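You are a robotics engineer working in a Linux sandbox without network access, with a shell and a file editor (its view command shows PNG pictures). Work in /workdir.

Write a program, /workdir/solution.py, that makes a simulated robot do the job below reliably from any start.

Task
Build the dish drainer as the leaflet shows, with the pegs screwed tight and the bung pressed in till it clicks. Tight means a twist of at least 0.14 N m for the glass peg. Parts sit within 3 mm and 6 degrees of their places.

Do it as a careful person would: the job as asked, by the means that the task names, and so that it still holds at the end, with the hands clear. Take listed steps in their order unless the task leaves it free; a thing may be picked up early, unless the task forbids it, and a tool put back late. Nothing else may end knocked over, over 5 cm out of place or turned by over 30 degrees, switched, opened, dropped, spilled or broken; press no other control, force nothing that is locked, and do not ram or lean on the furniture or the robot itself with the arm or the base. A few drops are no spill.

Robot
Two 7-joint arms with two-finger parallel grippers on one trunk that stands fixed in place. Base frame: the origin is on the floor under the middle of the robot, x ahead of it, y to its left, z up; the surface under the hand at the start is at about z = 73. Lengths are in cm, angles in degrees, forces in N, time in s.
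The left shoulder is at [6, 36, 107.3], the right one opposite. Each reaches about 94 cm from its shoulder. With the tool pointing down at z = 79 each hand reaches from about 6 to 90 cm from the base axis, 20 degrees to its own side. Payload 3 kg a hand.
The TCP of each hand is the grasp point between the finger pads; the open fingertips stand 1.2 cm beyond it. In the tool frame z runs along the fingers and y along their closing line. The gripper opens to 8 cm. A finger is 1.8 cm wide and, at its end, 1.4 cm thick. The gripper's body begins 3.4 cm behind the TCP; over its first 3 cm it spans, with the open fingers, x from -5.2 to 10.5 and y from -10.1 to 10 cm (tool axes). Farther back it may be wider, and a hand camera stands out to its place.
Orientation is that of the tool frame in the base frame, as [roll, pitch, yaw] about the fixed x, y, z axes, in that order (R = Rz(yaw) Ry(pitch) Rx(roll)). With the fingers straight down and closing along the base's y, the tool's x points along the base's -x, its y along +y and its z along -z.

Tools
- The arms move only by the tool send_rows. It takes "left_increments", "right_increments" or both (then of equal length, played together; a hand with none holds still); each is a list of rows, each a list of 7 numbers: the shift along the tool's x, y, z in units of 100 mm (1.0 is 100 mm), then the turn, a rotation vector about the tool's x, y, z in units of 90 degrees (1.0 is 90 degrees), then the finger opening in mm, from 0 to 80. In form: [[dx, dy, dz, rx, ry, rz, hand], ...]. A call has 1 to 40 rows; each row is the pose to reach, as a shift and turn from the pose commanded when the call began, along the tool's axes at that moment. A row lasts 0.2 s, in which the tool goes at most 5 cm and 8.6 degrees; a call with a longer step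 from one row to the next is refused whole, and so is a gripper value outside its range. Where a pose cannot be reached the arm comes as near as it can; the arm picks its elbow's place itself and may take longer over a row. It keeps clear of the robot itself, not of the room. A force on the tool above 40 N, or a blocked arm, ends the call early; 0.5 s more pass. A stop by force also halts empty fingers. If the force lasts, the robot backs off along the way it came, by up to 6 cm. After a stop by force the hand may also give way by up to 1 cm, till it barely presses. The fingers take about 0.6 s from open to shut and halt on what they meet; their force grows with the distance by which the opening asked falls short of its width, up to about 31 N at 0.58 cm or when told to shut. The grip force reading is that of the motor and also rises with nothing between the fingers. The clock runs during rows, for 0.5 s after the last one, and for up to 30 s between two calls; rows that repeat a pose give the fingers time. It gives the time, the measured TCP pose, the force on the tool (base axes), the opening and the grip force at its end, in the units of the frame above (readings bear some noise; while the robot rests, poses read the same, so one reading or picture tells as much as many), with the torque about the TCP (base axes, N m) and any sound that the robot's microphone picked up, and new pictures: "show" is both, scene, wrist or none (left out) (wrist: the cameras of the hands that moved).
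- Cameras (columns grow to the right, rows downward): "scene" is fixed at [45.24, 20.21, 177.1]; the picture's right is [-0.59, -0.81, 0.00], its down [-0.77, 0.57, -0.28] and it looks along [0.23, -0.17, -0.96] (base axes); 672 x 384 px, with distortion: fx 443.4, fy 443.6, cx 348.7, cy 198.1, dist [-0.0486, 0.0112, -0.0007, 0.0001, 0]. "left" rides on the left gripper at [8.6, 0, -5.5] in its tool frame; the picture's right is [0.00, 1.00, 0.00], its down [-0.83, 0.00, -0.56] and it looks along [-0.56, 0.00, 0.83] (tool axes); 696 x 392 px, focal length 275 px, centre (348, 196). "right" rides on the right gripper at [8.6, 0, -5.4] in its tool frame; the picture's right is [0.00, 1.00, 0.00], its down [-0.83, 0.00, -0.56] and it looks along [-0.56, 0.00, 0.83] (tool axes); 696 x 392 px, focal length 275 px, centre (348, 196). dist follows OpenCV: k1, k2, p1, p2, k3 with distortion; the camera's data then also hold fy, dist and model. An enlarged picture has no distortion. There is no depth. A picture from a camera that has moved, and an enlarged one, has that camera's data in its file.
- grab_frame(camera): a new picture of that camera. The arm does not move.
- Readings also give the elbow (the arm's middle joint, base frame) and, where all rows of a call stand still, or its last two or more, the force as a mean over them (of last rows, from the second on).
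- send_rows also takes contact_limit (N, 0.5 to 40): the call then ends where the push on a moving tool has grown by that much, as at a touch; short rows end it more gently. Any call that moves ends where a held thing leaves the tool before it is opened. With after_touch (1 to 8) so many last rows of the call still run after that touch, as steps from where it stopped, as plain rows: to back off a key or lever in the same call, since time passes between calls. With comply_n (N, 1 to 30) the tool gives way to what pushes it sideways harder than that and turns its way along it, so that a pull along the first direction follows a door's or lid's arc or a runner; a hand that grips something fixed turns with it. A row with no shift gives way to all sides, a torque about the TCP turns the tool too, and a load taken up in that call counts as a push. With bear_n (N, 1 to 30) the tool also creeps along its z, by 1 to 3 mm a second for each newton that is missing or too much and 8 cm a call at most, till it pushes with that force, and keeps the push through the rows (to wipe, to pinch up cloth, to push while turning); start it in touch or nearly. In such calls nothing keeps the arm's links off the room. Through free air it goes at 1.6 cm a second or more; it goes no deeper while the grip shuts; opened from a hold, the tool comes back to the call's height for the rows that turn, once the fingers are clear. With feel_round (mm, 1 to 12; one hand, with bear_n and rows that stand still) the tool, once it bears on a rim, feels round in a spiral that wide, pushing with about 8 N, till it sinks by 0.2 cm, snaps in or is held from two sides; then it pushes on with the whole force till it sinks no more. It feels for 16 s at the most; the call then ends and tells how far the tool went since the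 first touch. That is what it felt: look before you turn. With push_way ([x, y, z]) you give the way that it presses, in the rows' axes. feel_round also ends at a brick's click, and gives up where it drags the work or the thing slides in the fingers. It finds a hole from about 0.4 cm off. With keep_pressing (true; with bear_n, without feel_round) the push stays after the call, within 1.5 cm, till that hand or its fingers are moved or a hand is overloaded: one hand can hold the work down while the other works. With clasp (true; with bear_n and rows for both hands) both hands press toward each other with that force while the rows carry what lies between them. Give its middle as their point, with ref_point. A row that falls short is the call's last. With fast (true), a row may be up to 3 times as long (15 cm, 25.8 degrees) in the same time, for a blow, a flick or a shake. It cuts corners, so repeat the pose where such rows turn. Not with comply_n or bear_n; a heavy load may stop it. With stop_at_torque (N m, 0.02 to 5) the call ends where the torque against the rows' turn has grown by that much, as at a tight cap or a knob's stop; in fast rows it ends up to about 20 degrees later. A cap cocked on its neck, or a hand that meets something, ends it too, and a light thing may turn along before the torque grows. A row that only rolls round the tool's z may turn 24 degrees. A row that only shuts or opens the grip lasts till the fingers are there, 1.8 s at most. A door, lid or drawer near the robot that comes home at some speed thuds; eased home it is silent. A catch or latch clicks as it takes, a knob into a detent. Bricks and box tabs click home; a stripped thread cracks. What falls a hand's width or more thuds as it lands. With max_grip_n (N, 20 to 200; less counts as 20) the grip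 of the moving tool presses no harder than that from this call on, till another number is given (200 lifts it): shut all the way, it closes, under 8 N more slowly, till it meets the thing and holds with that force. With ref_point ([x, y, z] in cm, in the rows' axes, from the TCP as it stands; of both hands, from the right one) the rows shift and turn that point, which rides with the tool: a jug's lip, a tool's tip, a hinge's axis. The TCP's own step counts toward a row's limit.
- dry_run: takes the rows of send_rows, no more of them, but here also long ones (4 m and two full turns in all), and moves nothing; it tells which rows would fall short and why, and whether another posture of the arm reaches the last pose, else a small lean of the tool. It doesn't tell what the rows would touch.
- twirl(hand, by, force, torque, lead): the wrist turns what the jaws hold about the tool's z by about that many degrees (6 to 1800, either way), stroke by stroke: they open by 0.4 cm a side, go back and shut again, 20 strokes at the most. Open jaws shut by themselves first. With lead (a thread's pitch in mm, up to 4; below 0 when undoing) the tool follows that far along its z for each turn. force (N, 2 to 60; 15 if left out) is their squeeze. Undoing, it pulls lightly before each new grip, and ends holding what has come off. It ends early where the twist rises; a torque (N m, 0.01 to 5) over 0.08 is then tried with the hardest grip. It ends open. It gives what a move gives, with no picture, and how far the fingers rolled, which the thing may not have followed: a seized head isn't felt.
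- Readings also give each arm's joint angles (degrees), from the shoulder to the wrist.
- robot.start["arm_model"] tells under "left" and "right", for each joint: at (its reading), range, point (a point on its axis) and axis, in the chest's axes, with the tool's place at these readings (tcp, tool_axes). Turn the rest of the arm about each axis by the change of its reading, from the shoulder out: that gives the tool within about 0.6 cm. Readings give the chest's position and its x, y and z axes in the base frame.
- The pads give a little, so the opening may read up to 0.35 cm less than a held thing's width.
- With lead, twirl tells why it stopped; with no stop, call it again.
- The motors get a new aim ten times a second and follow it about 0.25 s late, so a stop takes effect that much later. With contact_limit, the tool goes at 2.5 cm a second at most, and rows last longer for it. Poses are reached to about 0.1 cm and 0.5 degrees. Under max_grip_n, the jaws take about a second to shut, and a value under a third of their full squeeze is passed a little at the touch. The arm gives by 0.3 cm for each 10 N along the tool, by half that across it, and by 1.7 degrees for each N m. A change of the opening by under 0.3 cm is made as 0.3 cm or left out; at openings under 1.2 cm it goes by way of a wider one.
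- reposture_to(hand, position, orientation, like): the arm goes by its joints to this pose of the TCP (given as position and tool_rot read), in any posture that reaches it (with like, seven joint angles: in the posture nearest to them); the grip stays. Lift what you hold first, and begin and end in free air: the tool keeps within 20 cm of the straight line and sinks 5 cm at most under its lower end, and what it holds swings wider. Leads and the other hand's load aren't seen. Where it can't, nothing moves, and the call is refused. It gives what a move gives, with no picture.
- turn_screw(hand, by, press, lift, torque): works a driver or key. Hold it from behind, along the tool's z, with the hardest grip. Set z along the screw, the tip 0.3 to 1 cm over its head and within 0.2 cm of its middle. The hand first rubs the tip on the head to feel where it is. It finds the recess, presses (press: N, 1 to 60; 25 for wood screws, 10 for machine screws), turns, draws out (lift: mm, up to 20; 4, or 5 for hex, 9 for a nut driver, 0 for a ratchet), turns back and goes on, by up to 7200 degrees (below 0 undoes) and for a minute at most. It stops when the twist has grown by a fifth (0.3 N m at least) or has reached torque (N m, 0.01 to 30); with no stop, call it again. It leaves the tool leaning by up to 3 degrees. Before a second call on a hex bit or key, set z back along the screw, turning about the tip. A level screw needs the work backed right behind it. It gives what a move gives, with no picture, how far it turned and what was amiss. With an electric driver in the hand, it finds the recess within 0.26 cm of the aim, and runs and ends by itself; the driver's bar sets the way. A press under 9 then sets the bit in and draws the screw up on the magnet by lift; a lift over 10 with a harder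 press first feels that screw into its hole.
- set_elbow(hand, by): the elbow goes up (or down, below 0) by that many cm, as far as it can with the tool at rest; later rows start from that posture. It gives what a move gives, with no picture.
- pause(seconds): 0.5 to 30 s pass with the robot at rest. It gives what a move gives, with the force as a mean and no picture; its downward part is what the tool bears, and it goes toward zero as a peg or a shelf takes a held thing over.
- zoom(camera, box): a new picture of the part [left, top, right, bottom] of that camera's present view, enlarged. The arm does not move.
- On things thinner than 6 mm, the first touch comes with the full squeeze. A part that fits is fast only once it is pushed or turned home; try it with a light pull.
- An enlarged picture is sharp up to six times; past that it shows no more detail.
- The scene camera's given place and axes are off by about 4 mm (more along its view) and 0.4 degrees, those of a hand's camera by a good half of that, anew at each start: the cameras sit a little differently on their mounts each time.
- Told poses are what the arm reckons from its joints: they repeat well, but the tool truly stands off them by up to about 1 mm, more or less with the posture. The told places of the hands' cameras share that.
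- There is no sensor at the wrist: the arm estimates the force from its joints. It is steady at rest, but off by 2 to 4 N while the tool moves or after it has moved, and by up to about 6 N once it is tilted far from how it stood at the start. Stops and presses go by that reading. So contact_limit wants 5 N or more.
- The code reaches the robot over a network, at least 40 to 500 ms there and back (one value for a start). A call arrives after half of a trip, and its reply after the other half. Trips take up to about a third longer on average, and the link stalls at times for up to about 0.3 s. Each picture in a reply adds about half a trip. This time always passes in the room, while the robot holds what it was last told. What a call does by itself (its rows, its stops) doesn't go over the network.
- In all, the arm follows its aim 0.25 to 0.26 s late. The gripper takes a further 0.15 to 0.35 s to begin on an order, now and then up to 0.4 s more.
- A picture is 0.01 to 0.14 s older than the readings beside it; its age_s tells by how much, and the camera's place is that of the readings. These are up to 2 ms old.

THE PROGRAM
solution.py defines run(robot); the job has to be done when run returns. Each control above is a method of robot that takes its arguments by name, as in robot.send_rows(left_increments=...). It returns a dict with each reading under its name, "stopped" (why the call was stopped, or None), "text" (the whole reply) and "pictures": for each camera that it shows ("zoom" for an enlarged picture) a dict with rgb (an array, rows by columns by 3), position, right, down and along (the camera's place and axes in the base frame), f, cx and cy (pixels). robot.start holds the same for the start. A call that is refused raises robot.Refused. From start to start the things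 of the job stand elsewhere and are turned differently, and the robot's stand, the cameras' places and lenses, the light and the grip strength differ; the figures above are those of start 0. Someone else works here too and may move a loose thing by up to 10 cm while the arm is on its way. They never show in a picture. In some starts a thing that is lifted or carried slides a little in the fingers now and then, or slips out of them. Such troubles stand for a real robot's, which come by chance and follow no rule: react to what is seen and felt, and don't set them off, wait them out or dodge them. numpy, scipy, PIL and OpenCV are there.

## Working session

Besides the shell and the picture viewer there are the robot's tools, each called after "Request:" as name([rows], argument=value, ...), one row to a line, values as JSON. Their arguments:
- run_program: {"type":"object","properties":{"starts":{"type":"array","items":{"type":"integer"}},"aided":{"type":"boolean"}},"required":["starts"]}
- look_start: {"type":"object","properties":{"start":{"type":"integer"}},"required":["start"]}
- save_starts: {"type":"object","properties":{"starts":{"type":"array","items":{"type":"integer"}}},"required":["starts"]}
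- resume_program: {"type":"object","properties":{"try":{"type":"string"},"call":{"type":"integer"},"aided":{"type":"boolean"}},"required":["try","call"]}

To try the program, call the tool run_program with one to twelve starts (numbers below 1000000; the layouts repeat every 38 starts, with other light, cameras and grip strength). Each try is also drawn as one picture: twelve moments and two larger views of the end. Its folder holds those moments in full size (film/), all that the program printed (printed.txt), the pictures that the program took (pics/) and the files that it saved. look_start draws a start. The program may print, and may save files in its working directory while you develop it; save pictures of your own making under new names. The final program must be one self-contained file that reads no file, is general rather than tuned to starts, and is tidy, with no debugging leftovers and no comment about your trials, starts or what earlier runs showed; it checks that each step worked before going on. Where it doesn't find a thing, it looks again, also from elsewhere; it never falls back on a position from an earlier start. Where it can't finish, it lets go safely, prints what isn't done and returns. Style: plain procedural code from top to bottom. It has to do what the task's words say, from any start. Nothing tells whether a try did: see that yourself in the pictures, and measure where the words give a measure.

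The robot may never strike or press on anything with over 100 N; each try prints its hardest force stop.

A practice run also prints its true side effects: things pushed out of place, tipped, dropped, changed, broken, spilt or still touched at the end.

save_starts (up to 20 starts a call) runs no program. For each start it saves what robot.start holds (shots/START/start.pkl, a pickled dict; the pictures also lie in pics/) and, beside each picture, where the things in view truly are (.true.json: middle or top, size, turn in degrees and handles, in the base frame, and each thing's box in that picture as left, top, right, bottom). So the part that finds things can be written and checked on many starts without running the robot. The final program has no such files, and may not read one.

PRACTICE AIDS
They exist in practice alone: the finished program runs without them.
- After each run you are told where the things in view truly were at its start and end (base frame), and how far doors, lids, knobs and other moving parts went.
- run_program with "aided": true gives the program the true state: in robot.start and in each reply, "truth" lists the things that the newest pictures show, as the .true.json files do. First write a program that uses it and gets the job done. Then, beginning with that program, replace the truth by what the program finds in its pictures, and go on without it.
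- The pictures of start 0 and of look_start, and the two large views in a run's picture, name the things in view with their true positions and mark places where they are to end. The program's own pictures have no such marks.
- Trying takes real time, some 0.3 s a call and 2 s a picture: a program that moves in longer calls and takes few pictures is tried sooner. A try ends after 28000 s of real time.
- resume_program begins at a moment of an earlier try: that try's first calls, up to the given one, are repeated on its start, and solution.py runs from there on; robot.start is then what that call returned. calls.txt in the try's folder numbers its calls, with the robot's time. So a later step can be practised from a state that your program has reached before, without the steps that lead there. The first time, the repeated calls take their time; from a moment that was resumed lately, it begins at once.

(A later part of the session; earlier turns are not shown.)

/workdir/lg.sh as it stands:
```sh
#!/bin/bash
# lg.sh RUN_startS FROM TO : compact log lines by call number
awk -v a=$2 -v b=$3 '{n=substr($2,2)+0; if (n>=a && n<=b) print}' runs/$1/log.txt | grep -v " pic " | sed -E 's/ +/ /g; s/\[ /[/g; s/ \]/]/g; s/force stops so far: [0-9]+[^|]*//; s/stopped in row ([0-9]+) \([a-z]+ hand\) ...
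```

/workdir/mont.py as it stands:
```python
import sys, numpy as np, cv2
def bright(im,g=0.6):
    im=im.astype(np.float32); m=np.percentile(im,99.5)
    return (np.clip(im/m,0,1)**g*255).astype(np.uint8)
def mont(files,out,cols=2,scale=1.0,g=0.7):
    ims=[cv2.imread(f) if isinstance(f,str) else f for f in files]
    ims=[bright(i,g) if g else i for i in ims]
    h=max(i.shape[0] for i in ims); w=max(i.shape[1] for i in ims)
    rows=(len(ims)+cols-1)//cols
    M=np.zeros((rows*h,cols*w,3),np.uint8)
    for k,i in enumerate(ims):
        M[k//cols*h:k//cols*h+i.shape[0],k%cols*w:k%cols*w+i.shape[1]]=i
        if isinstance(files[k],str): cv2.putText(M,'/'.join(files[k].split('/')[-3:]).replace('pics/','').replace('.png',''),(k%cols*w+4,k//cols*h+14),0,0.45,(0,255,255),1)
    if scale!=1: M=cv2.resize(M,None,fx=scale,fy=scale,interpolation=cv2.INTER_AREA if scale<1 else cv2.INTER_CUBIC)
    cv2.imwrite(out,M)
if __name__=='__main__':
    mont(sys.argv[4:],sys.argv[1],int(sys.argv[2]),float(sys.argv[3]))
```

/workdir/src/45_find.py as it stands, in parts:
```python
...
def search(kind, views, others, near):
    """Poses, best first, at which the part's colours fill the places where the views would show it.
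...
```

```bash
cd /workdir && ./lg.sh 023_start208 260 345 | cut -c1-250
```

```text
888.6 #260 base q1.00 [-0.06 0.01 0.01 0 0 0.04] [0.08 -0.46 0.06 0 0 -0.28]
888.6 #260 in place hoop q1.00 [0 -0.01 0.13 0.36 -0.02 0.05]
888.6 #260 in place hoop q0.98 [0 0 0.11 -0.19 0 0.05]
888.6 #260 in place hoop q1.00 [0 -0.02 -0.01 0.15 0.06 -0.13]
888.6 #260 in place hoop q0.98 [0 0.01 0.06 -0.38 0.03 -0.01]
888.6 #260 in place hoop q1.00 [0 0.01 0.08 -0.47 -0.02 0.04]
888.6 #260 STEP 10 hoop
888.6 #260 CHECKPOINT s10 call 260
891.8 #261 l 8 [53.16 41.53 102.92] y-0 t0 e [0.16 0.03 -0.03] [-0.2 0 -0.1] F [-0.8 0.2 0] w 8.0 fast=True 
893.9 #262 r 7 [74.06 -44.06 86.32] y-80 t0 e [-0.01 -0.04 -0.04] [0 0.2 0.1] F [-0.3 1. 0.9] w 8.0 fast=True 
896.3 #264 r 7 [71.51 -47.11 86.37] y-0 t0 e [-0.05 0.01 0.01] [-0.3 -0.2 -0] F [1.8 2.7 2.2] w 8.0 fast=True 
898.7 #266 r 7 [74.2 -50.18 86.37] y80 t0 e [0.03 -0.05 0.01] [0.3 0 0.1] F [0.2 1.7 1.2] w 8.0 fast=True 
898.7 #267 find bung 2.24 [74.68 -46.97 74.03] [0 -1. 0.01] yaw -171.5
898.7 #267 leg bung right 20.8 True [74.71 -47.46 75.02 37.17 1.77 0 89.] [61.14 -19.98 76.37 45.62 25.99 0 -60.33]
915.4 #268 r 1 [74.41 -49.85 85.09] y83 t13 e [0.01 0.03 0.04] [0 -0.2 -0.2] F [0.7 1.7 2.5] w 3.55 fast=True 
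916.6 #269 r 0 [74.43 -49.82 85.] y83 t13 e [0 0 0] [0 0 0] F [0.7 1.8 2.6] w 3.55 set_elbow right hand out of reach, approached as far as the arm can: row 1
918.4 #270 r 2 [74.81 -49.15 82.39] y88 t37 e [0.01 0.12 -0.02] [0 0.1 -0] F [-0.4 3.8 2.8] w 3.55 fast=True 
919.4 #271 r 0 [74.81 -49.16 82.41] y88 t37 e [0 0 0] [0 0 0] F [-0.4 3.9 2.7] w 3.55 set_elbow right hand out of reach, approached as far as the arm can: row 1
921.0 #272 r 1 [74.72 -49.39 82.43] y88 t37 e [-0.08 -0.12 0.02] [0 0.1 -0] F [-0.5 4.4 3.3] w 3.55 fast=True 
921.0 #273 take bung right q0.87 [-0.06 -0.01 0 0.06 -0.12 0] [74.67 -45.87 74.08]
922.5 #274 r 2 [74.83 -49.23 77.58] y88 t37 e [0.04 0.03 0.1] [0.1 0.1 0] F [0.3 2.8 4.2] w 3.55 
924.5 #275 r 7 [74.74 -47.47 75.] y88 t37 e [0.04 -0.02 -0.08] [0.1 0.1 0] F [-1.3 3.1 3.2] w 3.55 contact=8 
925.8 #276 r 1 [74.73 -47.46 75.] y88 t37 e [-0.01 0.01 0] [-0.4 -0.3 0.1] F [-1.3 3. 3.1] w 2.17 
927.3 #277 r 4 [74.69 -47.45 78.01] y88 t37 e [-0.04 0.01 0.01] [0 0 -0.1] F [1.2 3.3 0.7] w 2.17 
928.6 #278 r 0 [74.71 -47.48 78.01] y88 t37 e [0 0 0] [0 0 0] F [0.5 3.6 1.9] w 2.17 set_elbow right hand out of reach, approached as far as the arm can: row 1
930.3 #279 r 5 [72.87 -43.69 81.12] y63 t38 e [0.03 0 0.03] [0.1 0.1 0.3] F [0.5 3.7 2.6] w 2.17 fast=False 
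932.2 #280 r 6 [69.16 -36.13 81.14] y25 t42 e [0.03 0.05 0.05] [0 0 -0.2] F [0.4 3.7 2.9] w 2.17 fast=False 
934.3 #281 r 7 [64.84 -27.51 81.05] y-9 t47 e [0.04 -0.09 -0.04] [0.1 -0.3 -0] F [0.1 3.3 2.2] w 2.17 fast=False 
936.7 #282 r 8 [60.99 -19.86 78.55] y-60 t53 e [-0.1 0.05 -0.14] [0.3 0 0.1] F [-1.2 3. 3.3] w 2.22 fast=False 
937.6 #283 r 1 [61.17 -19.91 78.77] y-60 t52 e [0.08 0 0.08] [-0.4 0 0.1] F [-2.1 2.7 2.9] w 2.26 fast=False 
937.6 #284 in hand bung q0.58 [-0.06 0 -0.09 0 0.27 -0]
937.6 #284 slid? q0.73 [0.41 0 -0.32 0 1.68 0]
937.6 #284 slid? q0.74 [-0.15 0 -0.02 0.01 3. 0.01]
937.6 #284 base q1.00 [0.14 0.07 0 0 0 0.08] [0.21 -0.39 0.06 0 0 -0.21]
937.6 #284 socket q0.00 [0 0 0 0 0 -0]
939.1 #285 r 2 [61.2 -19.76 77.09] y-61 t51 e [-0.05 0.1 0.12] [0.1 0.4 -0.3] F [-1.4 5.6 7.] w 2.26 
939.9 #286 r 1 [61.2 -19.76 77.08] y-60 t51 e [-0.05 0.1 0.11] [0 0.1 0.3] F [-2.8 6.6 9.5] w 2.26 
940.8 #287 r 1 [61.21 -19.77 77.07] y-60 t51 e [-0.04 0.09 0.1] [0.3 0.2 0.1] F [-4.6 7.5 12.4] w 2.26 
942.1 #288 r 11 [61.22 -19.78 77.11] y-60 t51 e [0.01 -0.01 1.64] [-0.1 -0.2 0] F [-3.3 5.9 5.7] w 2.26 contact=7 TOUCH 3
942.1 #288 insert bung short 1.24 of 0.8
945.0 #289 r 24 [61.3 -19.83 77.09] y-60 t51 e [0.08 -0.05 2.77] [0.3 0.2 0] F [-3.6 6.1 7.] w 2.26 contact=27 TOUCH 11
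945.0 #289 insert pushed short 1.22 0
950.4 #290 r 24 [61.39 -20.09 77.11] y-60 t51 e [0.11 -0.25 0.02] [-0.5 -0.4 -0.2] F [-0.2 5.4 5.6] w 2.26 bear_n=6 
951.3 #291 r 1 [61.39 -20.09 77.12] y-60 t51 e [0 0 -0.13] [-0.1 0 -0.1] F [0.4 5.4 3.1] w 2.26 
951.3 #291 insert wiggled short 1.25
951.3 #291 insert bung short 1.25 of 0.8
954.4 #292 r 25 [61.4 -20.09 77.08] y-60 t51 e [0.01 0 2.96] [0.1 0 0.1] F [0 5.8 5.1] w 2.26 contact=31 TOUCH 12
954.4 #292 insert pushed short 1.21 0
959.9 #293 r 24 [61.27 -19.97 77.14] y-60 t51 e [-0.06 0 0.06] [-0.1 0.2 -0.1] F [-1. 4.2 6.1] w 2.26 bear_n=6 
960.8 #294 r 1 [61.25 -19.98 77.25] y-61 t51 e [-0.02 -0.01 -0.05] [0 0.1 -0] F [-0.4 4.2 2.8] w 2.26 
960.8 #294 insert wiggled short 1.38
960.8 #294 insert bung short 1.38 of 0.8
964.0 #295 r 28 [61.28 -19.99 77.07] y-60 t51 e [0.03 -0.01 3.15] [0.3 0 0.1] F [-0.8 3.6 7.5] w 2.26 contact=35 TOUCH 13
964.0 #295 insert pushed short 1.20 0
965.7 #296 r 1 [61.28 -19.99 77.07] y-60 t51 e [0 0 0] [0 0 -0.1] F [-0.3 3.5 3.4] w 3.55 
967.2 #297 r 4 [62.3 -21.98 83.88] y-60 t50 e [-0.13 0.04 -0.08] [-0.5 -0.4 0] F [-0.2 3.2 2.8] w 3.55 
967.2 #298 base q1.00 [0.12 -0.18 0.02 0 0 0.39] [0.33 -0.57 0.08 0 0 0.18]
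967.2 #298 in place bung q0.54 [-0.07 0 0.39 -0.04 -0.85 0.02]
970.3 #299 r 11 [51.99 -7.04 96.9] y-0 t8 e [0.07 0.08 0.1] [0 -0.2 -0] F [1.4 1.6 1.2] w 3.55 fast=True 
970.3 #300 find base q0.73 [66.62 -7.19 74. 0 0 -0.03]
973.0 #301 r 7 [59.85 -14.75 90.51] y-80 t0 e [-0.08 -0.06 -0.06] [0 0.4 0.1] F [-0.3 1.6 2.] w 7.96 fast=True 
975.4 #303 r 7 [56.02 -19.45 90.52] y-0 t0 e [-0.01 -0.01 -0.05] [0.3 -0.3 -0.1] F [0.8 3. 1.3] w 7.96 fast=True 
977.7 #305 r 7 [60.07 -24.14 90.52] y80 t0 e [0.03 -0.03 -0.05] [0 0.4 -0.1] F [0.1 1.7 1.2] w 7.96 fast=True 
977.7 #306 in place bung q0.52 [0 0.01 -0.02 -0.08 -0.09 0]
977.7 #306 in place bung q0.70 [-0.06 0.04 0.34 -0.46 -0.63 -0.02]
977.7 #306 in place bung q0.76 [0.04 0.07 0.39 -0.67 -0.12 -0.01]
980.7 #307 r 10 [53.5 -8.74 100.22] y-55 t0 e [-0.02 0.1 0] [-0.3 -0.3 0.1] F [1.3 0.5 0.9] w 7.96 fast=True 
982.6 #309 r 5 [48.1 -19.27 100.13] y0 t0 e [-0.06 -0.03 -0.09] [0 0 0.2] F [0.4 1.5 1.4] w 7.96 fast=True 
984.8 #311 r 6 [58.66 -31.79 100.19] y80 t0 e [-0.02 -0.11 -0.03] [0.2 -0.1 -0.3] F [0.6 2.5 1.4] w 7.96 fast=True 
984.8 #312 find bung 1.63 [60.93 -19.28 76.53] [0 0 1.] yaw -33.5
991.4 #313 r 11 [60.31 -16.17 88.73] y-80 t0 e [-0.03 0.06 -0.02] [0 0.2 -0.1] F [1. 1.6 1.7] w 7.96 fast=True 
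992.6 #315 r 0 [60.31 -16.21 88.75] y-80 t0 e [0 0 0] [0 0 0] F [0.9 1.9 1.5] w 7.96 set_elbow right hand out of reach, approached as far as the arm can: row 1
995.4 #316 r 11 [57.8 -19.34 88.78] y0 t0 e [-0.03 -0.01 0.03] [0.1 -0.1 0] F [1.1 1.3 1.7] w 7.96 fast=True 
997.7 #318 r 7 [60.42 -22.34 88.77] y80 t0 e [-0.03 0.01 0.02] [0 0.2 0.2] F [0.2 2.4 0.7] w 7.96 fast=True 
997.7 #319 find bung 1.53 [60.94 -19.29 76.64] [0 0 1.] yaw -42.5
997.7 #319 leg bung left 9.0 True [60.91 -19.32 77.24 5.53 -5.07 0 -132.55] [60.79 -19.42 76.47 5.3 -5.31 0 -135.03]
1015.1 #320 r 7 [52.81 -49.48 102.96] y-0 t0 e [-0.19 0.02 0.01] [-0.2 0 -0.3] F [-0.1 1.6 -0.5] w 7.96 fast=True 
1017.8 #321 l 11 [59.7 -12.02 87.45] y-116 t6 e [-0.95 7.59 2.24] [-1.5 -0.1 16.2] F [0.2 1.9 1.1] w 3.61 fast=True stopped in row 10 (left hand): the force on the tool passed its limit at 40 N (the readings are from after the sto
1017.8 #321 leg bung left 9.0 True [60.91 -19.32 77.24 5.53 -5.07 0 -132.55] [60.79 -19.42 76.47 5.3 -5.31 0 -135.03]
1032.6 #322 l 7 [60.61 -19.58 85.16] y-133 t8 e [-0.04 0.03 -0.05] [0.1 -0.2 -0.1] F [0.9 1. 1.8] w 3.61 fast=True 
1032.6 #323 take bung left q0.53 [0.15 -0.2 0 0.02 0.01 0.02] [60.91 -19.54 75.54]
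1034.0 #324 l 2 [60.68 -19.97 80.37] y-133 t8 e [0.06 -0.12 0.16] [0 -0.3 -0.1] F [0.6 0.7 2.3] w 3.61 
1036.2 #325 l 7 [60.86 -19.54 77.1] y-133 t7 e [-0.02 0.03 -0.13] [-0.2 0.2 -0.1] F [-0.5 1.3 1.] w 3.61 contact=8 
1037.5 #326 l 1 [60.87 -19.56 77.13] y-133 t7 e [0.01 -0.02 0.03] [-0.1 -0.1 -0] F [-0.3 1.1 2.] w 2.53 
1038.9 #327 l 4 [60.84 -19.55 80.14] y-133 t7 e [-0.03 0.01 0.01] [0 0 -0] F [1.6 1. 0] w 2.53 
1041.0 #328 l 7 [60.8 -19.36 78.59] y-135 t7 e [0.01 0.05 -0.04] [0.2 0.1 0.3] F [1.5 1. 0.6] w 2.53 fast=False 
1041.0 #329 in hand bung q0.57 [0.03 0 0.12 -0.01 -0.2 0]
1041.0 #329 slid? q0.62 [-0.08 -0.02 0.2 0.04 -2.13 0]
1041.0 #329 slid? q0.61 [-0.18 -0.02 0.26 0.04 -4.03 0.01]
1041.0 #329 base q0.66 [-0.08 0.35 -0.01 0 0 0.3] [0.11 -0.35 0.04 0 0 0.31]
1041.0 #329 socket q0.16 [-0.08 0.06 0 0 0 0]
1042.6 #330 l 2 [60.76 -19.09 77.56] y-135 t7 e [0.02 0.05 0.02] [0 0.3 -0] F [1.2 0.8 0.8] w 2.53 
1044.4 #331 l 11 [60.81 -19.14 77.35] y-135 t7 e [0.05 -0.05 1.31] [0 0 0] F [1.7 1.3 2.] w 2.53 contact=7 TOUCH 6
1044.4 #331 insert bung short 0.91 of 0.8
1048.7 #332 l 21 [60.89 -19.59 77.1] y-135 t7 e [0.08 -0.45 2.21] [-0.6 -0.5 0] F [0.1 1.1 2.4] w 2.53 contact=27 TOUCH 18
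1048.7 #332 insert pushed short 0.66 0
1054.2 #333 l 24 [60.89 -19.42 77.07] y-135 t7 e [0.07 -0.06 -0.03] [-0.2 0.2 0.1] F [-1.4 2.3 5.6] w 2.53 bear_n=6 
1055.0 #334 l 1 [60.86 -19.4 77.08] y-135 t7 e [-0.03 0.02 -0.13] [0 -0.1 -0] F [1.8 -0.5 4.] w 2.53 
1055.0 #334 insert wiggled short 0.64
1055.0 #334 insert bung short 0.64 of 0.8
1058.8 #335 l 20 [60.98 -19.52 77.08] y-135 t7 e [0.12 -0.12 2.39] [-0.1 0 -0] F [1.6 -0.5 4.6] w 2.53 contact=31 TOUCH 15
1058.8 #335 insert pushed short 0.64 0
1061.1 #336 l 1 [60.98 -19.52 77.04] y-135 t7 e [0 0 -0.04] [0.1 0 0] F [1.1 1.9 0.9] w 3.63 
1062.8 #337 l 5 [60.62 -19.51 84.93] y-135 t7 e [-0.08 0.24 -0.09] [0 0 0] F [0.8 0.6 0.7] w 3.63 
1062.8 #338 base q0.72 [0.03 0.03 0.01 0 0 0.14] [0.13 -0.32 0.04 0 0 0.45]
1062.8 #338 in place bung q0.25 [0.01 0.01 0.19 -0.06 0.08 -0.01]
1066.1 #339 l 12 [51.6 -7.05 96.75] y-0 t8 e [-0.03 -0.11 0.11] [0.1 -0.2 -0.1] F [1.3 2.5 1.6] w 3.63 fast=True 
1066.1 #340 find base q0.67 [66.51 -7.56 74.01 0 0 0.26]
1068.8 #341 l 7 [59.82 -14.91 90.32] y-80 t0 e [0 0.06 -0.13] [0.2 0.3 -0.2] F [-0.4 1.4 1.1] w 7.96 fast=True 
1071.1 #343 l 7 [55.88 -19.97 90.47] y0 t0 e [0.03 -0.09 0.02] [-0.2 -0.1 0.2] F [0.1 1. 1.7] w 7.96 fast=True 
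1072.7 #345 l 3 [56.52 -22.28 90.48] y30 t0 e [-0.04 0.05 0.03] [0 -0.1 0.1] F [0.4 1.2 1.] w 7.96 fast=True 
```

```bash
cd /workdir && ./lg.sh 023_start208 346 502 | grep -v -E "fast=True $|slid\?|set_elbow" | cut -c1-200; grep -E "^[0-9.]+ #32[012] " runs/023_start208/log.txt | cut -c1-700
```

```text
1072.7 #346 in place bung q0.48 [-0.04 0.02 -0.28 -0.06 -0.25 -0.01]
1072.7 #346 in place bung q0.31 [-0.06 -0.06 -0.01 0.6 -0.32 0.01]
1072.7 #346 in place bung q0.43 [-0.01 -0.03 -0.08 0.38 0.03 -0.01]
1082.2 #353 find bung 1.52 [61.1 -19.95 76.18] [-0.08 0.97 0.24] yaw 97.6
1094.8 #360 find bung 1.39 [61.08 -19.52 76.18] [-0.28 -0.19 0.94] yaw 27.8
1094.8 #360 leg bung left 11.1 True [60.72 -19.75 77.36 10.99 -16.66 0 -136.82] [60.77 -19.79 77.13 0 0 0 -59.74]
1115.8 #364 take bung left q0.51 [-0.14 0.03 0.06 -0.35 -0.06 -0.94] [61.24 -19.36 75.15]
1117.2 #365 l 2 [59.79 -20.3 80.19] y-137 t20 e [0.09 0.04 0.01] [0.1 -0.1 0.1] F [1. 1.7 1.] w 3.65 
1119.0 #366 l 6 [60.54 -19.83 77.38] y-137 t20 e [-0.03 -0.04 0.02] [0.1 0.1 0.2] F [2.1 1.2 1.7] w 3.65 contact=8 
1120.3 #367 l 1 [60.52 -19.85 77.36] y-137 t20 e [-0.02 -0.02 -0.02] [0 0 0] F [2.1 1.3 2.] w 2.51 
1121.8 #368 l 4 [60.52 -19.82 80.4] y-137 t20 e [0 0.03 0.04] [0 0 -0] F [1.3 2.9 0.7] w 2.51 
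1126.2 #369 l 19 [60.73 -19.85 79.42] y-60 t0 e [-0.05 -0.03 -0.04] [-0.1 0.1 -0.6] F [-0.6 0.3 1.2] w 2.51 fast=False 
1126.2 #370 in hand bung q0.59 [-0.02 0.01 -0.09 -0.02 -0.33 0.01]
1126.2 #370 base q0.95 [0.12 0.02 -0.01 0 0 0.09] [0.19 -1.04 0.04 0 0 0.4]
1126.2 #370 socket q0.91 [-0.02 0 0 0 0 -0]
1127.8 #371 l 2 [61.01 -19.91 78.19] y-59 t4 e [0.05 -0.02 0.07] [0.1 -0.3 0.4] F [1.5 1.1 1.9] w 2.51 
1130.3 #372 l 11 [60.97 -19.9 77.48] y-59 t4 e [-0.04 0.01 0.86] [-0.1 0.1 -0.1] F [-0.2 0.8 2.9] w 2.51 contact=7 TOUCH 9
1130.3 #372 insert bung short 0.46 of 0.8
1134.2 #373 l 17 [61.05 -20.15 77.37] y-59 t4 e [0.08 -0.25 1.9] [-0.2 -0.5 0.1] F [-2.6 3.6 3.7] w 2.51 contact=27 TOUCH 16
1134.2 #373 insert pushed short 0.35 0
1135.9 #374 l 1 [61.04 -20.15 77.37] y-59 t4 e [-0.01 0 0] [-0.1 0 -0.1] F [-0.9 1.9 0.7] w 3.61 
1137.3 #375 l 4 [61.19 -20.37 85.26] y-59 t4 e [0.08 -0.05 -0.1] [0 0 -0] F [0.1 0.5 -0.2] w 3.61 
1137.3 #376 base q1.00 [0.15 -0.14 -0.01 0 0 0.37] [0.34 -1.18 0.03 0 0 0.78]
1137.3 #376 in place bung q0.49 [-0.01 -0.03 -0.35 0.14 -0.04 -0.01]
1140.0 #378 find base q0.66 [66.65 -7.66 74.02 0 0 0.61]
1148.8 #386 in place bung q0.26 [-0.02 -0.04 -0.2 0.22 -0.09 0]
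1148.8 #386 in place bung q0.55 [-0.02 -0.01 -0.26 0.11 -0.16 0.01]
1148.8 #386 in place bung q0.50 [0 -0.01 -0.3 0.17 0.09 -0.01]
1158.7 #393 find bung 1.53 [61.21 -20.04 76.46] [-0.89 0.45 0.11] yaw 147.8
1171.4 #400 find bung 1.63 [61.03 -19.78 76.25] [-0.08 -0.35 0.93] yaw -28.0
1171.4 #400 leg bung right 10.9 True [61.01 -20.13 77.45 14.98 0.51 0 46.66] [61.04 -20.03 77.13 6.45 3.82 0 -59.39]
1186.8 #402 take bung right q0.58 [-0.02 -0.01 0.01 -0.08 0.21 0.55] [61.1 -19.4 75.23]
1188.1 #403 r 2 [60.98 -20.86 80.26] y47 t15 e [-0.05 0.05 -0.1] [0.1 0.1 0.3] F [-0.2 2.2 2.5] w 3.55 
1189.9 #404 r 6 [60.98 -20.15 77.55] y46 t15 e [-0.02 -0.01 0.09] [0.1 0 -0.4] F [-0.1 1.9 1.3] w 3.55 contact=8 
1191.2 #405 r 1 [60.98 -20.16 77.52] y46 t15 e [0 -0.01 -0.03] [0 0 0.1] F [0.5 2.6 1.3] w 2.55 
1192.7 #406 r 4 [60.97 -20.16 80.49] y46 t15 e [-0.01 0 -0.03] [0.1 0.1 0] F [1.3 2.8 0.7] w 2.55 
1198.5 #408 r 21 [61.13 -20.04 79.55] y-59 t7 e [0.09 -0.01 0.03] [-0.1 0 0.5] F [0.3 2. 0.6] w 2.55 fast=False 
1198.5 #409 in hand bung q0.41 [-0.06 0.02 -0.09 -0.08 -0.24 0]
1198.5 #409 base q0.97 [0.24 0.04 -0.01 0 0 0.06] [0.45 -1.12 0.06 0 0 0.72]
1198.5 #409 socket q1.00 [-0.02 0 0 0 0 -0]
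1200.0 #410 r 2 [61.19 -19.93 78.3] y-59 t7 e [-0.04 0.01 0.07] [-0.2 -0.2 -0.1] F [1.2 2.5 1.3] w 2.55 
1202.4 #411 r 11 [61.22 -19.95 77.54] y-59 t7 e [0.03 -0.02 0.81] [-0.1 0.1 0] F [1.5 2. 2.] w 2.55 contact=7 TOUCH 9
1202.4 #411 insert bung short 0.41 of 0.8
1205.6 #412 r 17 [61.29 -19.92 77.48] y-59 t7 e [0.07 0.03 1.9] [0.1 -0.4 0] F [1.1 2.6 4.4] w 2.55 contact=27 TOUCH 13
1205.6 #412 insert pushed short 0.35 0
1206.7 #413 r 1 [61.22 -20 77.36] y-60 t8 e [-0.07 -0.08 -0.12] [0 0.7 -0.5] F [0.4 1.5 0.9] w 3.55 
1208.1 #414 r 4 [61.37 -20.39 85.33] y-60 t8 e [-0.06 -0.05 -0] [0 -0.1 -0] F [1.2 2.1 -0.8] w 3.55 
1208.1 #415 base q1.00 [-0.01 0 -0.02 0 0 0.02] [0.44 -1.12 0.04 0 0 0.73]
1208.1 #415 in place bung q0.40 [-0.01 0.02 -0.33 -0.09 -0.12 -0]
1210.7 #417 find base q0.75 [66.77 -7.72 74.02 0 0 0.62]
1218.0 #423 in place bung q0.29 [-0.01 0.02 -0.55 -0.18 -0.07 0.01]
1218.0 #423 in place bung q0.35 [-0.05 0.04 0.15 -0.29 -0.5 -0]
1218.0 #423 in place bung q0.37 [0.01 0.01 -0.05 -0.21 0.09 -0.01]
1225.3 #429 find bung 1.55 [61.61 -19.99 75.72] [0 0 1.] yaw 2.7
1238.0 #436 find bung 1.40 [61.29 -19.97 76.39] [0.59 0.67 0.46] yaw 62.0
1238.0 #436 leg bung right 28.4 False [61.21 -20.23 77.38 7.2 1.35 0 51.16] [45.43 -14.25 75.15 -22.5 0 0 90]
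1254.2 #438 take bung right q0.88 [0 0.01 0.01 0.45 0 -0.23] [60.64 -20.68 75.9]
1255.5 #439 r 2 [61.32 -20.55 80.39] y50 t7 e [0.04 0.04 0.02] [-0.3 -0.1 -0.1] F [0.6 1.9 1.7] w 3.59 
1257.5 #440 r 7 [61.2 -20.27 77.34] y50 t7 e [-0.01 -0.05 -0.05] [0.1 0.2 -0] F [0.9 1.7 2.3] w 3.59 contact=8 
1258.8 #441 r 1 [61.23 -20.26 77.38] y50 t7 e [0.03 0.01 0.04] [0 0 0] F [-0.4 2.6 2.8] w 2.26 
1260.3 #442 r 4 [61.17 -20.26 80.37] y50 t7 e [-0.06 0 -0.01] [0 -0.1 -0.1] F [2.2 3. 1.8] w 2.26 
1264.0 #443 r 15 [45.41 -14.37 78.05] y90 t23 e [-0.02 -0.05 -0.08] [0.1 -0.3 -0.1] F [0.3 0.2 0.3] w 2.26 fast=False 
1264.0 #444 in hand bung q0.93 [-0.02 0 -0.09 0.01 0.3 0]
1266.0 #445 r 5 [45.46 -14.37 75.7] y90 t22 e [0.03 0 0.04] [0.1 0.1 -0] F [0.4 0.2 1.4] w 2.26 contact=8 
1268.0 #446 r 6 [45.5 -14.33 75.02] y90 t22 e [0.07 0.04 0.11] [0.1 0 -0.1] F [1.3 0.9 2.9] w 2.26 contact=6 TOUCH 6
1269.1 #447 r 1 [45.5 -14.34 75.01] y90 t22 e [0 -0.01 -0.01] [0 0.1 -0] F [0.8 0.6 1.2] w 3.55 
1271.0 #448 r 5 [45.39 -13.17 82.77] y90 t22 e [-0.12 0.04 -0.02] [-0.1 0.2 0.2] F [0.3 -0.4 0.3] w 3.55 
1278.3 #454 find bung 2.20 [45.51 -14.52 74.03] [0 1. -0] yaw -179.4
1278.3 #454 leg bung left 24.1 False [45.55 -14.52 74.63 -0.04 3.53 0 -0.2] [45.43 -14.48 74.75 0 0 0 0]
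1299.1 #457 take bung left q1.00 [-0.01 0.07 0.04 -0.02 0.02 -0] [45.44 -15.58 74.04]
1300.4 #458 l 2 [45.78 -14.45 77.68] y-0 t4 e [0.12 0.03 0.05] [0 0 -0.1] F [0 0.7 0.9] w 3.36 
1302.5 #459 l 7 [45.4 -14.52 74.66] y0 t4 e [-0.08 -0.04 0.03] [0 0 0.4] F [0.4 -0.2 1.8] w 3.36 contact=8 
1303.8 #460 l 1 [45.4 -14.51 74.64] y0 t4 e [0 0.01 -0.02] [0 0 0] F [0.4 -0.2 1.9] w 2.05 
1305.3 #461 l 4 [45.41 -14.48 77.63] y0 t4 e [0.01 0.03 -0.01] [0 0 -0] F [0.9 1.5 -0.6] w 2.05 
1306.4 #462 l 2 [45.37 -14.54 77.72] y-0 t0 e [0.01 -0.06 -0.05] [0.3 0 -0.1] F [0.7 1.2 0.6] w 2.05 fast=False 
1306.4 #463 in hand bung q0.89 [-0.06 0 -0.11 0.01 -0.16 -0.02]
1308.4 #464 l 5 [45.33 -14.47 75.34] y-0 t0 e [0.04 0.01 0.08] [-0.4 0 -0.1] F [0.4 0.9 2.3] w 2.05 contact=8 
1310.2 #465 l 6 [45.3 -14.45 74.61] y-0 t0 e [0.01 0.03 0.1] [0 0 0] F [0.9 0.4 3.1] w 2.05 contact=6 
1311.5 #466 l 1 [45.29 -14.42 74.48] y-0 t0 e [-0.01 0.03 -0.13] [0 0 0] F [1.2 1.2 1.6] w 3.34 
1313.0 #467 l 4 [45.23 -14.45 82.48] y0 t0 e [-0.07 -0.03 0] [0.2 0.2 -0] F [0.6 -0.2 0.2] w 3.34 
1322.2 #474 find bung 2.22 [45.54 -14.45 73.98] [-0.02 1. -0] yaw 0.3
1322.2 #474 leg bung right 19.0 True [45.46 -13.71 74.88 -52.52 -3.87 0 89.08] [61.57 -20.76 76.63 32.27 19.1 0 120.62]
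1338.0 #476 take bung right q1.00 [0 -0.06 -0.05 0 -0.09 0] [45.62 -15.6 73.99]
1339.4 #477 r 2 [45.29 -11.39 76.69] y86 t53 e [-0.05 -0.01 -0.03] [-0.2 -0.1 -0.2] F [-0.1 -0.7 1.9] w 3.57 
1341.2 #478 r 6 [45.6 -13.74 74.9] y86 t53 e [0.08 0.02 0.01] [0 -0.1 0.3] F [0 0.5 0.9] w 3.57 contact=8 
1342.5 #479 r 1 [45.6 -13.73 74.91] y86 t52 e [0 0.01 0.01] [0.3 0.3 0] F [0.2 0.5 0.6] w 2.19 
1344.0 #480 r 4 [45.61 -13.7 77.87] y87 t52 e [0.01 0.03 -0.04] [0 0.1 -0.1] F [1.3 -1.3 0.2] w 2.19 
1347.5 #481 r 14 [57.26 -18.93 86.38] y111 t16 e [-0.05 -0.05 0.11] [0.1 -0.5 -0.2] F [0.8 1.1 0.2] w 2.19 fast=False 
1349.8 #482 r 8 [61.46 -20.76 78.89] y121 t37 e [-0.11 0 -0.05] [-0.1 0 0.3] F [0.2 3.4 1.5] w 2.24 fast=False 
1349.8 #483 in hand bung q1.00 [-0.02 -0.01 -0.09 0.06 0.17 -0.01]
1349.8 #483 base q0.01 [0 -0.02 0 0 0 0.01] [0.33 -1.24 0.06 0 0 0.67]
1349.8 #483 socket q0.00 [0 0 0 0 0 -0]
1357.3 #485 r 26 [52.07 -7.81 96.78] y-0 t8 e [0.15 -0.04 -0.01] [0.1 0.2 -0.1] F [-0.1 1.2 2.] w 2.26 fast=False 
1357.3 #486 find base q0.79 [66.76 -7.74 74.02 0 0 0.7]
1361.1 #487 r 13 [57.86 -15.76 92.15] y72 t22 e [-0.07 0.06 0.04] [0.2 0 -0.3] F [0.3 2.6 1.1] w 2.26 fast=False 
1364.3 #488 r 13 [61.64 -20.86 78.91] y121 t37 e [0.1 -0.11 0.04] [-0.4 0 0.1] F [0.5 3.7 2.3] w 2.26 fast=False 
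1364.3 #489 in hand bung q0.95 [0.02 -0.01 -0.01 0.03 0.17 0]
1364.3 #489 base q0.00 [0 0 0 0 0 0] [0.32 -1.24 0.07 0 0 0.75]
1364.3 #489 socket q0.00 [0 0 0 0 0 -0]
1365.7 #490 r 2 [61.48 -20.71 77.62] y121 t38 e [-0.04 0.03 -0.05] [0.1 -0.1 0.1] F [-0.1 2.5 2.3] w 2.26 
1367.7 #491 r 10 [61.5 -20.61 77.3] y121 t38 e [0.02 0.1 1.13] [0.1 -0.1 -0] F [1.8 4.7 3.2] w 2.26 contact=7 TOUCH 7
1367.7 #491 insert bung short 0.73 of 0.8
1370.9 #492 r 20 [61.55 -20.63 77.11] y121 t38 e [0.05 -0.02 2.09] [0.3 0 0.2] F [1.5 4.2 5.6] w 2.26 contact=27 TOUCH 12
1370.9 #492 insert pushed short 0.54 0
1372.5 #493 r 1 [61.54 -20.63 77.1] y121 t38 e [-0.01 0 -0.01] [-0.2 0.1 0] F [0.6 3. 2.] w 3.57 
1374.0 #494 r 4 [62.39 -22.27 84.4] y121 t38 e [-0.1 -0.05 -0.06] [0 -0.1 -0.1] F [0.4 3.9 0.5] w 3.57 
1374.0 #495 base q0.70 [0.09 0.01 -0.03 0 0 0.28] [0.4 -1.23 0.04 0 0 1.03]
1374.0 #495 in place bung q0.88 [-0.01 0.01 -0.11 -0.17 -0.61 0.01]
1382.5 #500 r 2 [61.23 -20.03 79.23] y-60 t0 e [-0.02 0 0.02] [0.1 -0.2 0] F [0.4 0.4 1.3] w 0.0 
1387.3 #501 r 24 [61.33 -20.03 78.22] y-60 t0 e [0.1 0 1.84] [0 0 0] F [-0.6 0.1 4.9] w 0.0 contact=31 heard: snap | TOUCH 21
1387.3 #501 pressed home short 0.11 1
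1389.0 #502 r 5 [61.23 -20.09 86.16] y-60 t0 e [-0.09 -0.05 -0.06] [0 -0.1 0] F [0.7 0.6 -0.5] w 0.0 
1389.0 #502 STEP 11 bung
1389.0 #502 CHECKPOINT s11 call 502
1389.0 #502 leg holder left 10.3 False [55.22 26.01 82.35 3.02 6.86 0 -23.78] [46.49 9.52 81.35 0 7.5 0 -0]
1015.1 #320    r 7 [ 52.81 -49.48 102.96] y-0 t0 e [-0.19  0.02  0.01] [-0.2  0.  -0.3] F [-0.1  1.6 -0.5] T [-0.3   0.08  0.06] w 7.96 q [  4  -8 -20 134  -4  54 -13   9 -39 140] fast=True 
1017.8 #321    l 11 [ 59.7  -12.02  87.45] y-116 t6 e [-0.95  7.59  2.24] [-1.5 -0.1 16.2] F [0.2 1.9 1.1] T [-0.17  0.08  0.01] w 3.61 q [ 40  44   4  82 -11  55 -67  27  18 124] fast=True stopped in row 10 (left hand): the force on the tool passed its limit at 40 N (the readings are from after the stop); the commanded pose is now the measured one
1017.8 #321 leg bung left 9.0 True [  60.91  -19.32   77.24    5.53   -5.07    0.   -132.55] [  60.79  -19.42   76.47    5.3    -5.31    0.   -135.03]
1032.6 #322    l 7 [ 60.61 -19.58  85.16] y-133 t8 e [-0.04  0.03 -0.05] [ 0.1 -0.2 -0.1] F [0.9 1.  1.8] T [-0.08  0.15  0.06] w 3.61 q [ 43  60   7  58 -15  64 -79  28  14 116] fast=True 
```

```bash
cd /workdir && ls runs/023_start208/d0{273,284,298,302,304,306,314,317,319,323,329,338}.jpg; python3 mont.py /tmp/m.png 3 0.62 runs/023_start208/d0{284,298,302,304,306,317,323,329,338}.jpg
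```

```text
runs/023_start208/d0273.jpg
runs/023_start208/d0284.jpg
runs/023_start208/d0298.jpg
runs/023_start208/d0302.jpg
runs/023_start208/d0304.jpg
runs/023_start208/d0306.jpg
runs/023_start208/d0314.jpg
runs/023_start208/d0317.jpg
runs/023_start208/d0319.jpg
runs/023_start208/d0323.jpg
runs/023_start208/d0329.jpg
runs/023_start208/d0338.jpg
```

View /tmp/m.png

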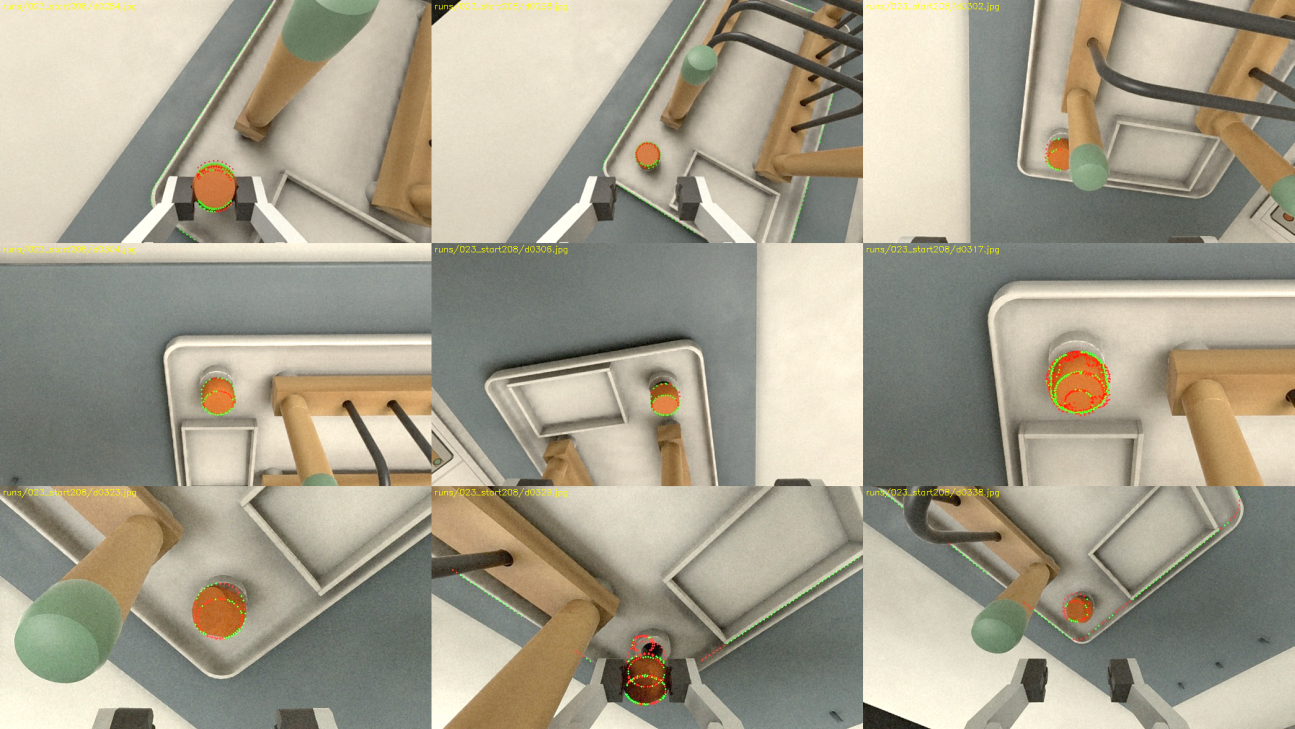

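```bash
cd /workdir
cat t56.py | head -30; cat > t70.py <<'E'
import glob,re,collections,numpy as np
W=collections.defaultdict(list)
for f in sorted(glob.glob('runs/01[69]_*/log.txt')+glob.glob('runs/02[13]_*/log.txt')):
    L=open(f).read().split('\n')
    for i,l in enumerate(L):
        m=re.search(r'#\d+ take (\w+) (\w+) q',l)
        if m:
            rows=[x for x in L[i+1:i+6] if re.search(r'#\d+ +[lr] \d',x)]
            if len(rows)>=3 and 'contact=8' in rows[1]:
                W[m[1]].append((float(re.search(r' w ([\d.]+)',rows[2])[1]),f[5:-8]))
for k,v in W.items():
    c=collections.Counter(round(w*20)/20 for w,_ in v); print(k,sorted(c.items()))
print([x for x in W['bung'] if x[0]>2.33])
print('in place bung after a release without click:')
for f in sorted(glob.glob('runs/01[69]_*/log.txt')+glob.glob('runs/02[013]_*/log.txt')):
    L=[l for l in open(f) if re.search('in place bung|pressed home|insert pushed|STEP 1[01]|snap',l)]
    out=[];on=False
    for l in L:
        if 'STEP 10' in l: on=True; continue
        if 'STEP 11' in l: break
        if on: out.append('SNAP' if 'snap' in l else re.sub(r' +',' ',' '.join(l.split()[2:])).replace('in place bung ','').replace('insert pushed short','p'))
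    if out and 'SNAP' not in out[:1]: print(f[5:-8],' | '.join(out)[:330])
E
python3 t70.py
```

```text
from t13 import *
def load(d,cp,s=0):
    scene(s); c=pickle.load(open(f'{d}/cp_{cp}.pkl','rb'))
    for k in ('parts','base','board'): S[k]=c[k]
if __name__=='__main__':
    load('runs/020_start139','s10')
    for p in S['parts']: print(p['kind'],p['fitted'],None if p['pose'] is None else (centre_of(p),p['pose'][:3,2]))
    p=[p for p in S['parts'] if p['kind']=='bung'][0]
    p['pose']=resting('bung',FLIPPED,69.4,-33.5,73.0)
    goal=S['base']@steps()[11][1]
    H=surroundings(p)
    print(route(p,goal,H)); print(np.isfinite(access('bung',goal,H)[0]).sum(), len(lay_bys(p,H)))
    for T in lay_bys(p,H): print(T[:3,3],T[:3,2],np.isfinite(access('bung',T,H)[0]).sum())
rail [(0.0, 2), (1.95, 2), (2.15, 47), (2.2, 90), (3.6, 1)]
peg [(1.7, 10), (1.75, 229), (1.8, 35)]
hoop [(0.45, 174), (0.5, 66)]
bung [(0.0, 1), (2.05, 6), (2.15, 38), (2.2, 26), (2.25, 3), (2.4, 1), (2.5, 1), (2.55, 2)]
holder [(0.3, 1), (5.55, 31), (5.6, 32), (7.2, 1)]
divider [(4.75, 3), (4.8, 43)]
[(2.53, '023_start208'), (2.51, '023_start208'), (2.55, '023_start208'), (2.38, '023_start209')]
in place bung after a release without click:
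016_start11 p 0.21 0 | q0.91 [-0.01 0.03 -0.39 -0.11 -0.24 0. ] | SNAP | pressed home short 0.06 1
016_start13 p 0.46 0 | q0.76 [-0.02 0.01 -0.16 -0.06 -0.23 -0.01] | SNAP | pressed home short 0.18 1
016_start14 p 0.58 0 | q0.78 [ 0.01 0.05 0.11 -0.24 0.15 -0. ] | SNAP | pressed home short 0.07 1
016_start18 p 0.74 0 | p 0.70 0 | p 0.77 0 | q0.52 [ 0.01 0.03 0.28 -0.32 0.11 0. ] | SNAP | pressed home short 0.11 1
016_start6 p 0.68 0 | p 0.66 0 | p 0.63 0 | q0.75 [-0. 0. 0.21 -0.11 -0.44 0.01] | SNAP | pressed home short 0.09 1
019_start21 p 0.35 0 | q0.30 [-0.01 0.04 -0.6 -0.33 -0.21 -0. ] | q0.69 [-0.01 -0.07 -0.06 0.56 0.03 -0. ] | q0.84 [-0.02 0.01 -0.14 0.01 -0.18 0.01] | q0.80 [-0.04 0. -0.51 -0.27 -0.44 -0.02] | SNAP | pressed home short 0.03 1
019_start22 p 0.39 0 | q0.61 [-0. 0.05 0.15 -0.6 0.14 0.02] | SNAP | pressed home short 0.05 1
019_start28 p 0.54 0 | q0.60 [ 0.03 0. 0.05 -0.04 0.23 -0. ] | SNAP | pressed home short 0.14 1
019_start29 p 0.49 0 | q0.92 [-0.01 -0.02 -0.06 0.14 -0.48 -0.01] | SNAP | pressed home short 0.09 1
020_start115 p 0.57 0 | q0.53 [0.01 0.02 0.26 0.06 0.24 0.03] | SNAP | pressed home short 0.04 1
020_start116 p 0.36 0 | q0.90 [-0.01 -0.07 -0.22 0.45 -0.42 0.01] | SNAP | pressed home short 0.05 1
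020_start119 p 0.46 0 | q0.86 [-0. 0.07 -0.13 -0.47 -0.34 -0.01] | SNAP | pressed home short 0.05 1
020_start120 p 0.55 0 | q0.89 [-0.01 -0.02 -0.06 0.02 -0.56 0. ] | SNAP | pressed home short 0.05 1
020_start123 p 0.50 0 | q0.30 [ 0.04 0.02 -0.13 -0.14 0.28 -0. ] | q0.31 [ 0. -0.02 -0.04 0.15 -0.09 0. ] | q0.41 [-0.06 0.05 0.12 -0.38 -0.37 -0.01] | q0.36 [ 0.04 0.04 -0.14 -0.37 0.23 -0.02] | SNAP | p 0.13 1 | q0.42 [-0.01 0. 0.17 0. -0.05 0. ] | q0.76 [-0. 0.08 0.2 -0.59 0.2 -0. ] | q0.88 [-0. 0.01 0.22 -0.24 0.25 -0. ] | q0.77 [ 0.06 0
020_start125 p 0.53 0 | q0.88 [-0. -0.06 -0.02 0.23 -0.34 -0.02] | SNAP | pressed home short 0.05 1
020_start128 p 0.72 0 | p 0.68 0 | p 0.68 0 | q0.24 [-0. -0. -0.11 -0.02 -0.1 -0. ] | q0.22 [-0. -0. -0.06 0.07 -0.05 0.01] | q0.20 [-0.02 -0.01 0.74 0.03 -0.15 0.01] | q0.22 [ 0.03 0.01 0.34 -0.04 0.33 0. ]
021_start154 p 0.63 0 | q0.46 [-0. -0.13 0.11 1.18 -0.06 -0. ] | q0.71 [-0.01 -0.06 0.18 0.45 -0.06 -0. ] | q0.79 [-0.01 -0.01 0.43 0.22 -0.23 -0. ] | q0.49 [-0.12 -0.09 0.34 0.82 -0.99 0.01] | SNAP | p -0.05 1 | q0.76 [ 0.01 -0.01 0.07 0.03 0.06 0.01]
021_start156 p 0.48 0 | q0.20 [ 0. -0.05 -0.09 0.35 -0.07 0.01] | q0.78 [-0.01 -0.05 -0.02 0.28 -0.03 0. ] | q0.74 [-0.06 0.05 0.19 -0.39 -0.41 -0.01] | q0.13 [-0.04 -0.03 -0.02 0.28 -0.37 0. ] | SNAP | pressed home short 0.08 1
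021_start157 p 0.40 0 | q0.81 [-0.01 0.02 -0.23 -0.17 -0.12 -0. ] | SNAP | pressed home short 0.15 1
021_start160 p 0.62 0 | q0.78 [-0. -0.01 0.21 0.27 -0.23 0.01] | SNAP | pressed home short 0.09 1
021_start164 p 0.21 0 | q0.83 [-0.01 -0.01 -0.34 0.04 0.02 0. ] | SNAP | pressed home short 0.10 1
021_start166 p 0.05 0 | q0.63 [-0.01 -0.02 -0.53 0.1 -0.1 -0.01] | SNAP | pressed home short 0.13 1
021_start167 p 0.71 0 | p 0.71 0 | p 0.73 0 | q0.47 [-0.03 0.06 0.31 -0.56 -0.2 -0.01] | q0.45 [ 0.02 0.03 0.1 -0.29 0.25 0.01] | q0.69 [-0.01 0.02 0.5 -0.35 0.11 -0.02] | q0.68 [ 0.07 0.09 0.48 -0.73 0.33 -0.02] | SNAP | p -0.10 1 | q0.90 [-0.01 -0.06 -0.11 0.49 -0.29 0. ]
021_start174 p 0.22 0 | q0.91 [-0.01 -0.01 -0.34 0.04 -0.74 0. ] | SNAP | pressed home short -0.00 1
023_start191 p 0.25 0 | q0.92 [-0.01 -0.03 -0.25 0.1 -0.19 0. ] | SNAP | pressed home short 0.05 1
023_start196 p 0.19 0 | q0.76 [-0.01 -0.01 -0.38 0.05 -0.55 0.01] | SNAP | pressed home short 0.05 1
023_start197 p 0.68 0 | SNAP | p -0.19 1
023_start203 p 0.40 0 | q0.79 [-0.02 0.01 -0.15 -0.13 -0.17 -0.01] | SNAP | pressed home short 0.10 1
023_start208 p 1.22 0 | p 1.21 0 | p 1.20 0 | q0.54 [-0.07 0. 0.39 -0.04 -0.85 0.02] | q0.52 [ 0. 0.01 -0.02 -0.08 -0.09 0. ] | q0.70 [-0.06 0.04 0.34 -0.46 -0.63 -0.02] | q0.76 [ 0.04 0.07 0.39 -0.67 -0.12 -0.01] | p 0.66 0 | p 0.64 0 | q0.25 [ 0.01 0.01 0.19 -0.06 0.08 -0.01] | q0.48 [-0.04 0.02 -0.28 -0.06 -0.25 -0.01] | q0.31 [-0.06 -0.0
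023_start209 p 0.76 0 | p 0.45 0 | q0.70 [-0. -0.06 -0.09 0.45 -0.07 -0.02] | SNAP | pressed home short 0.05 1
```

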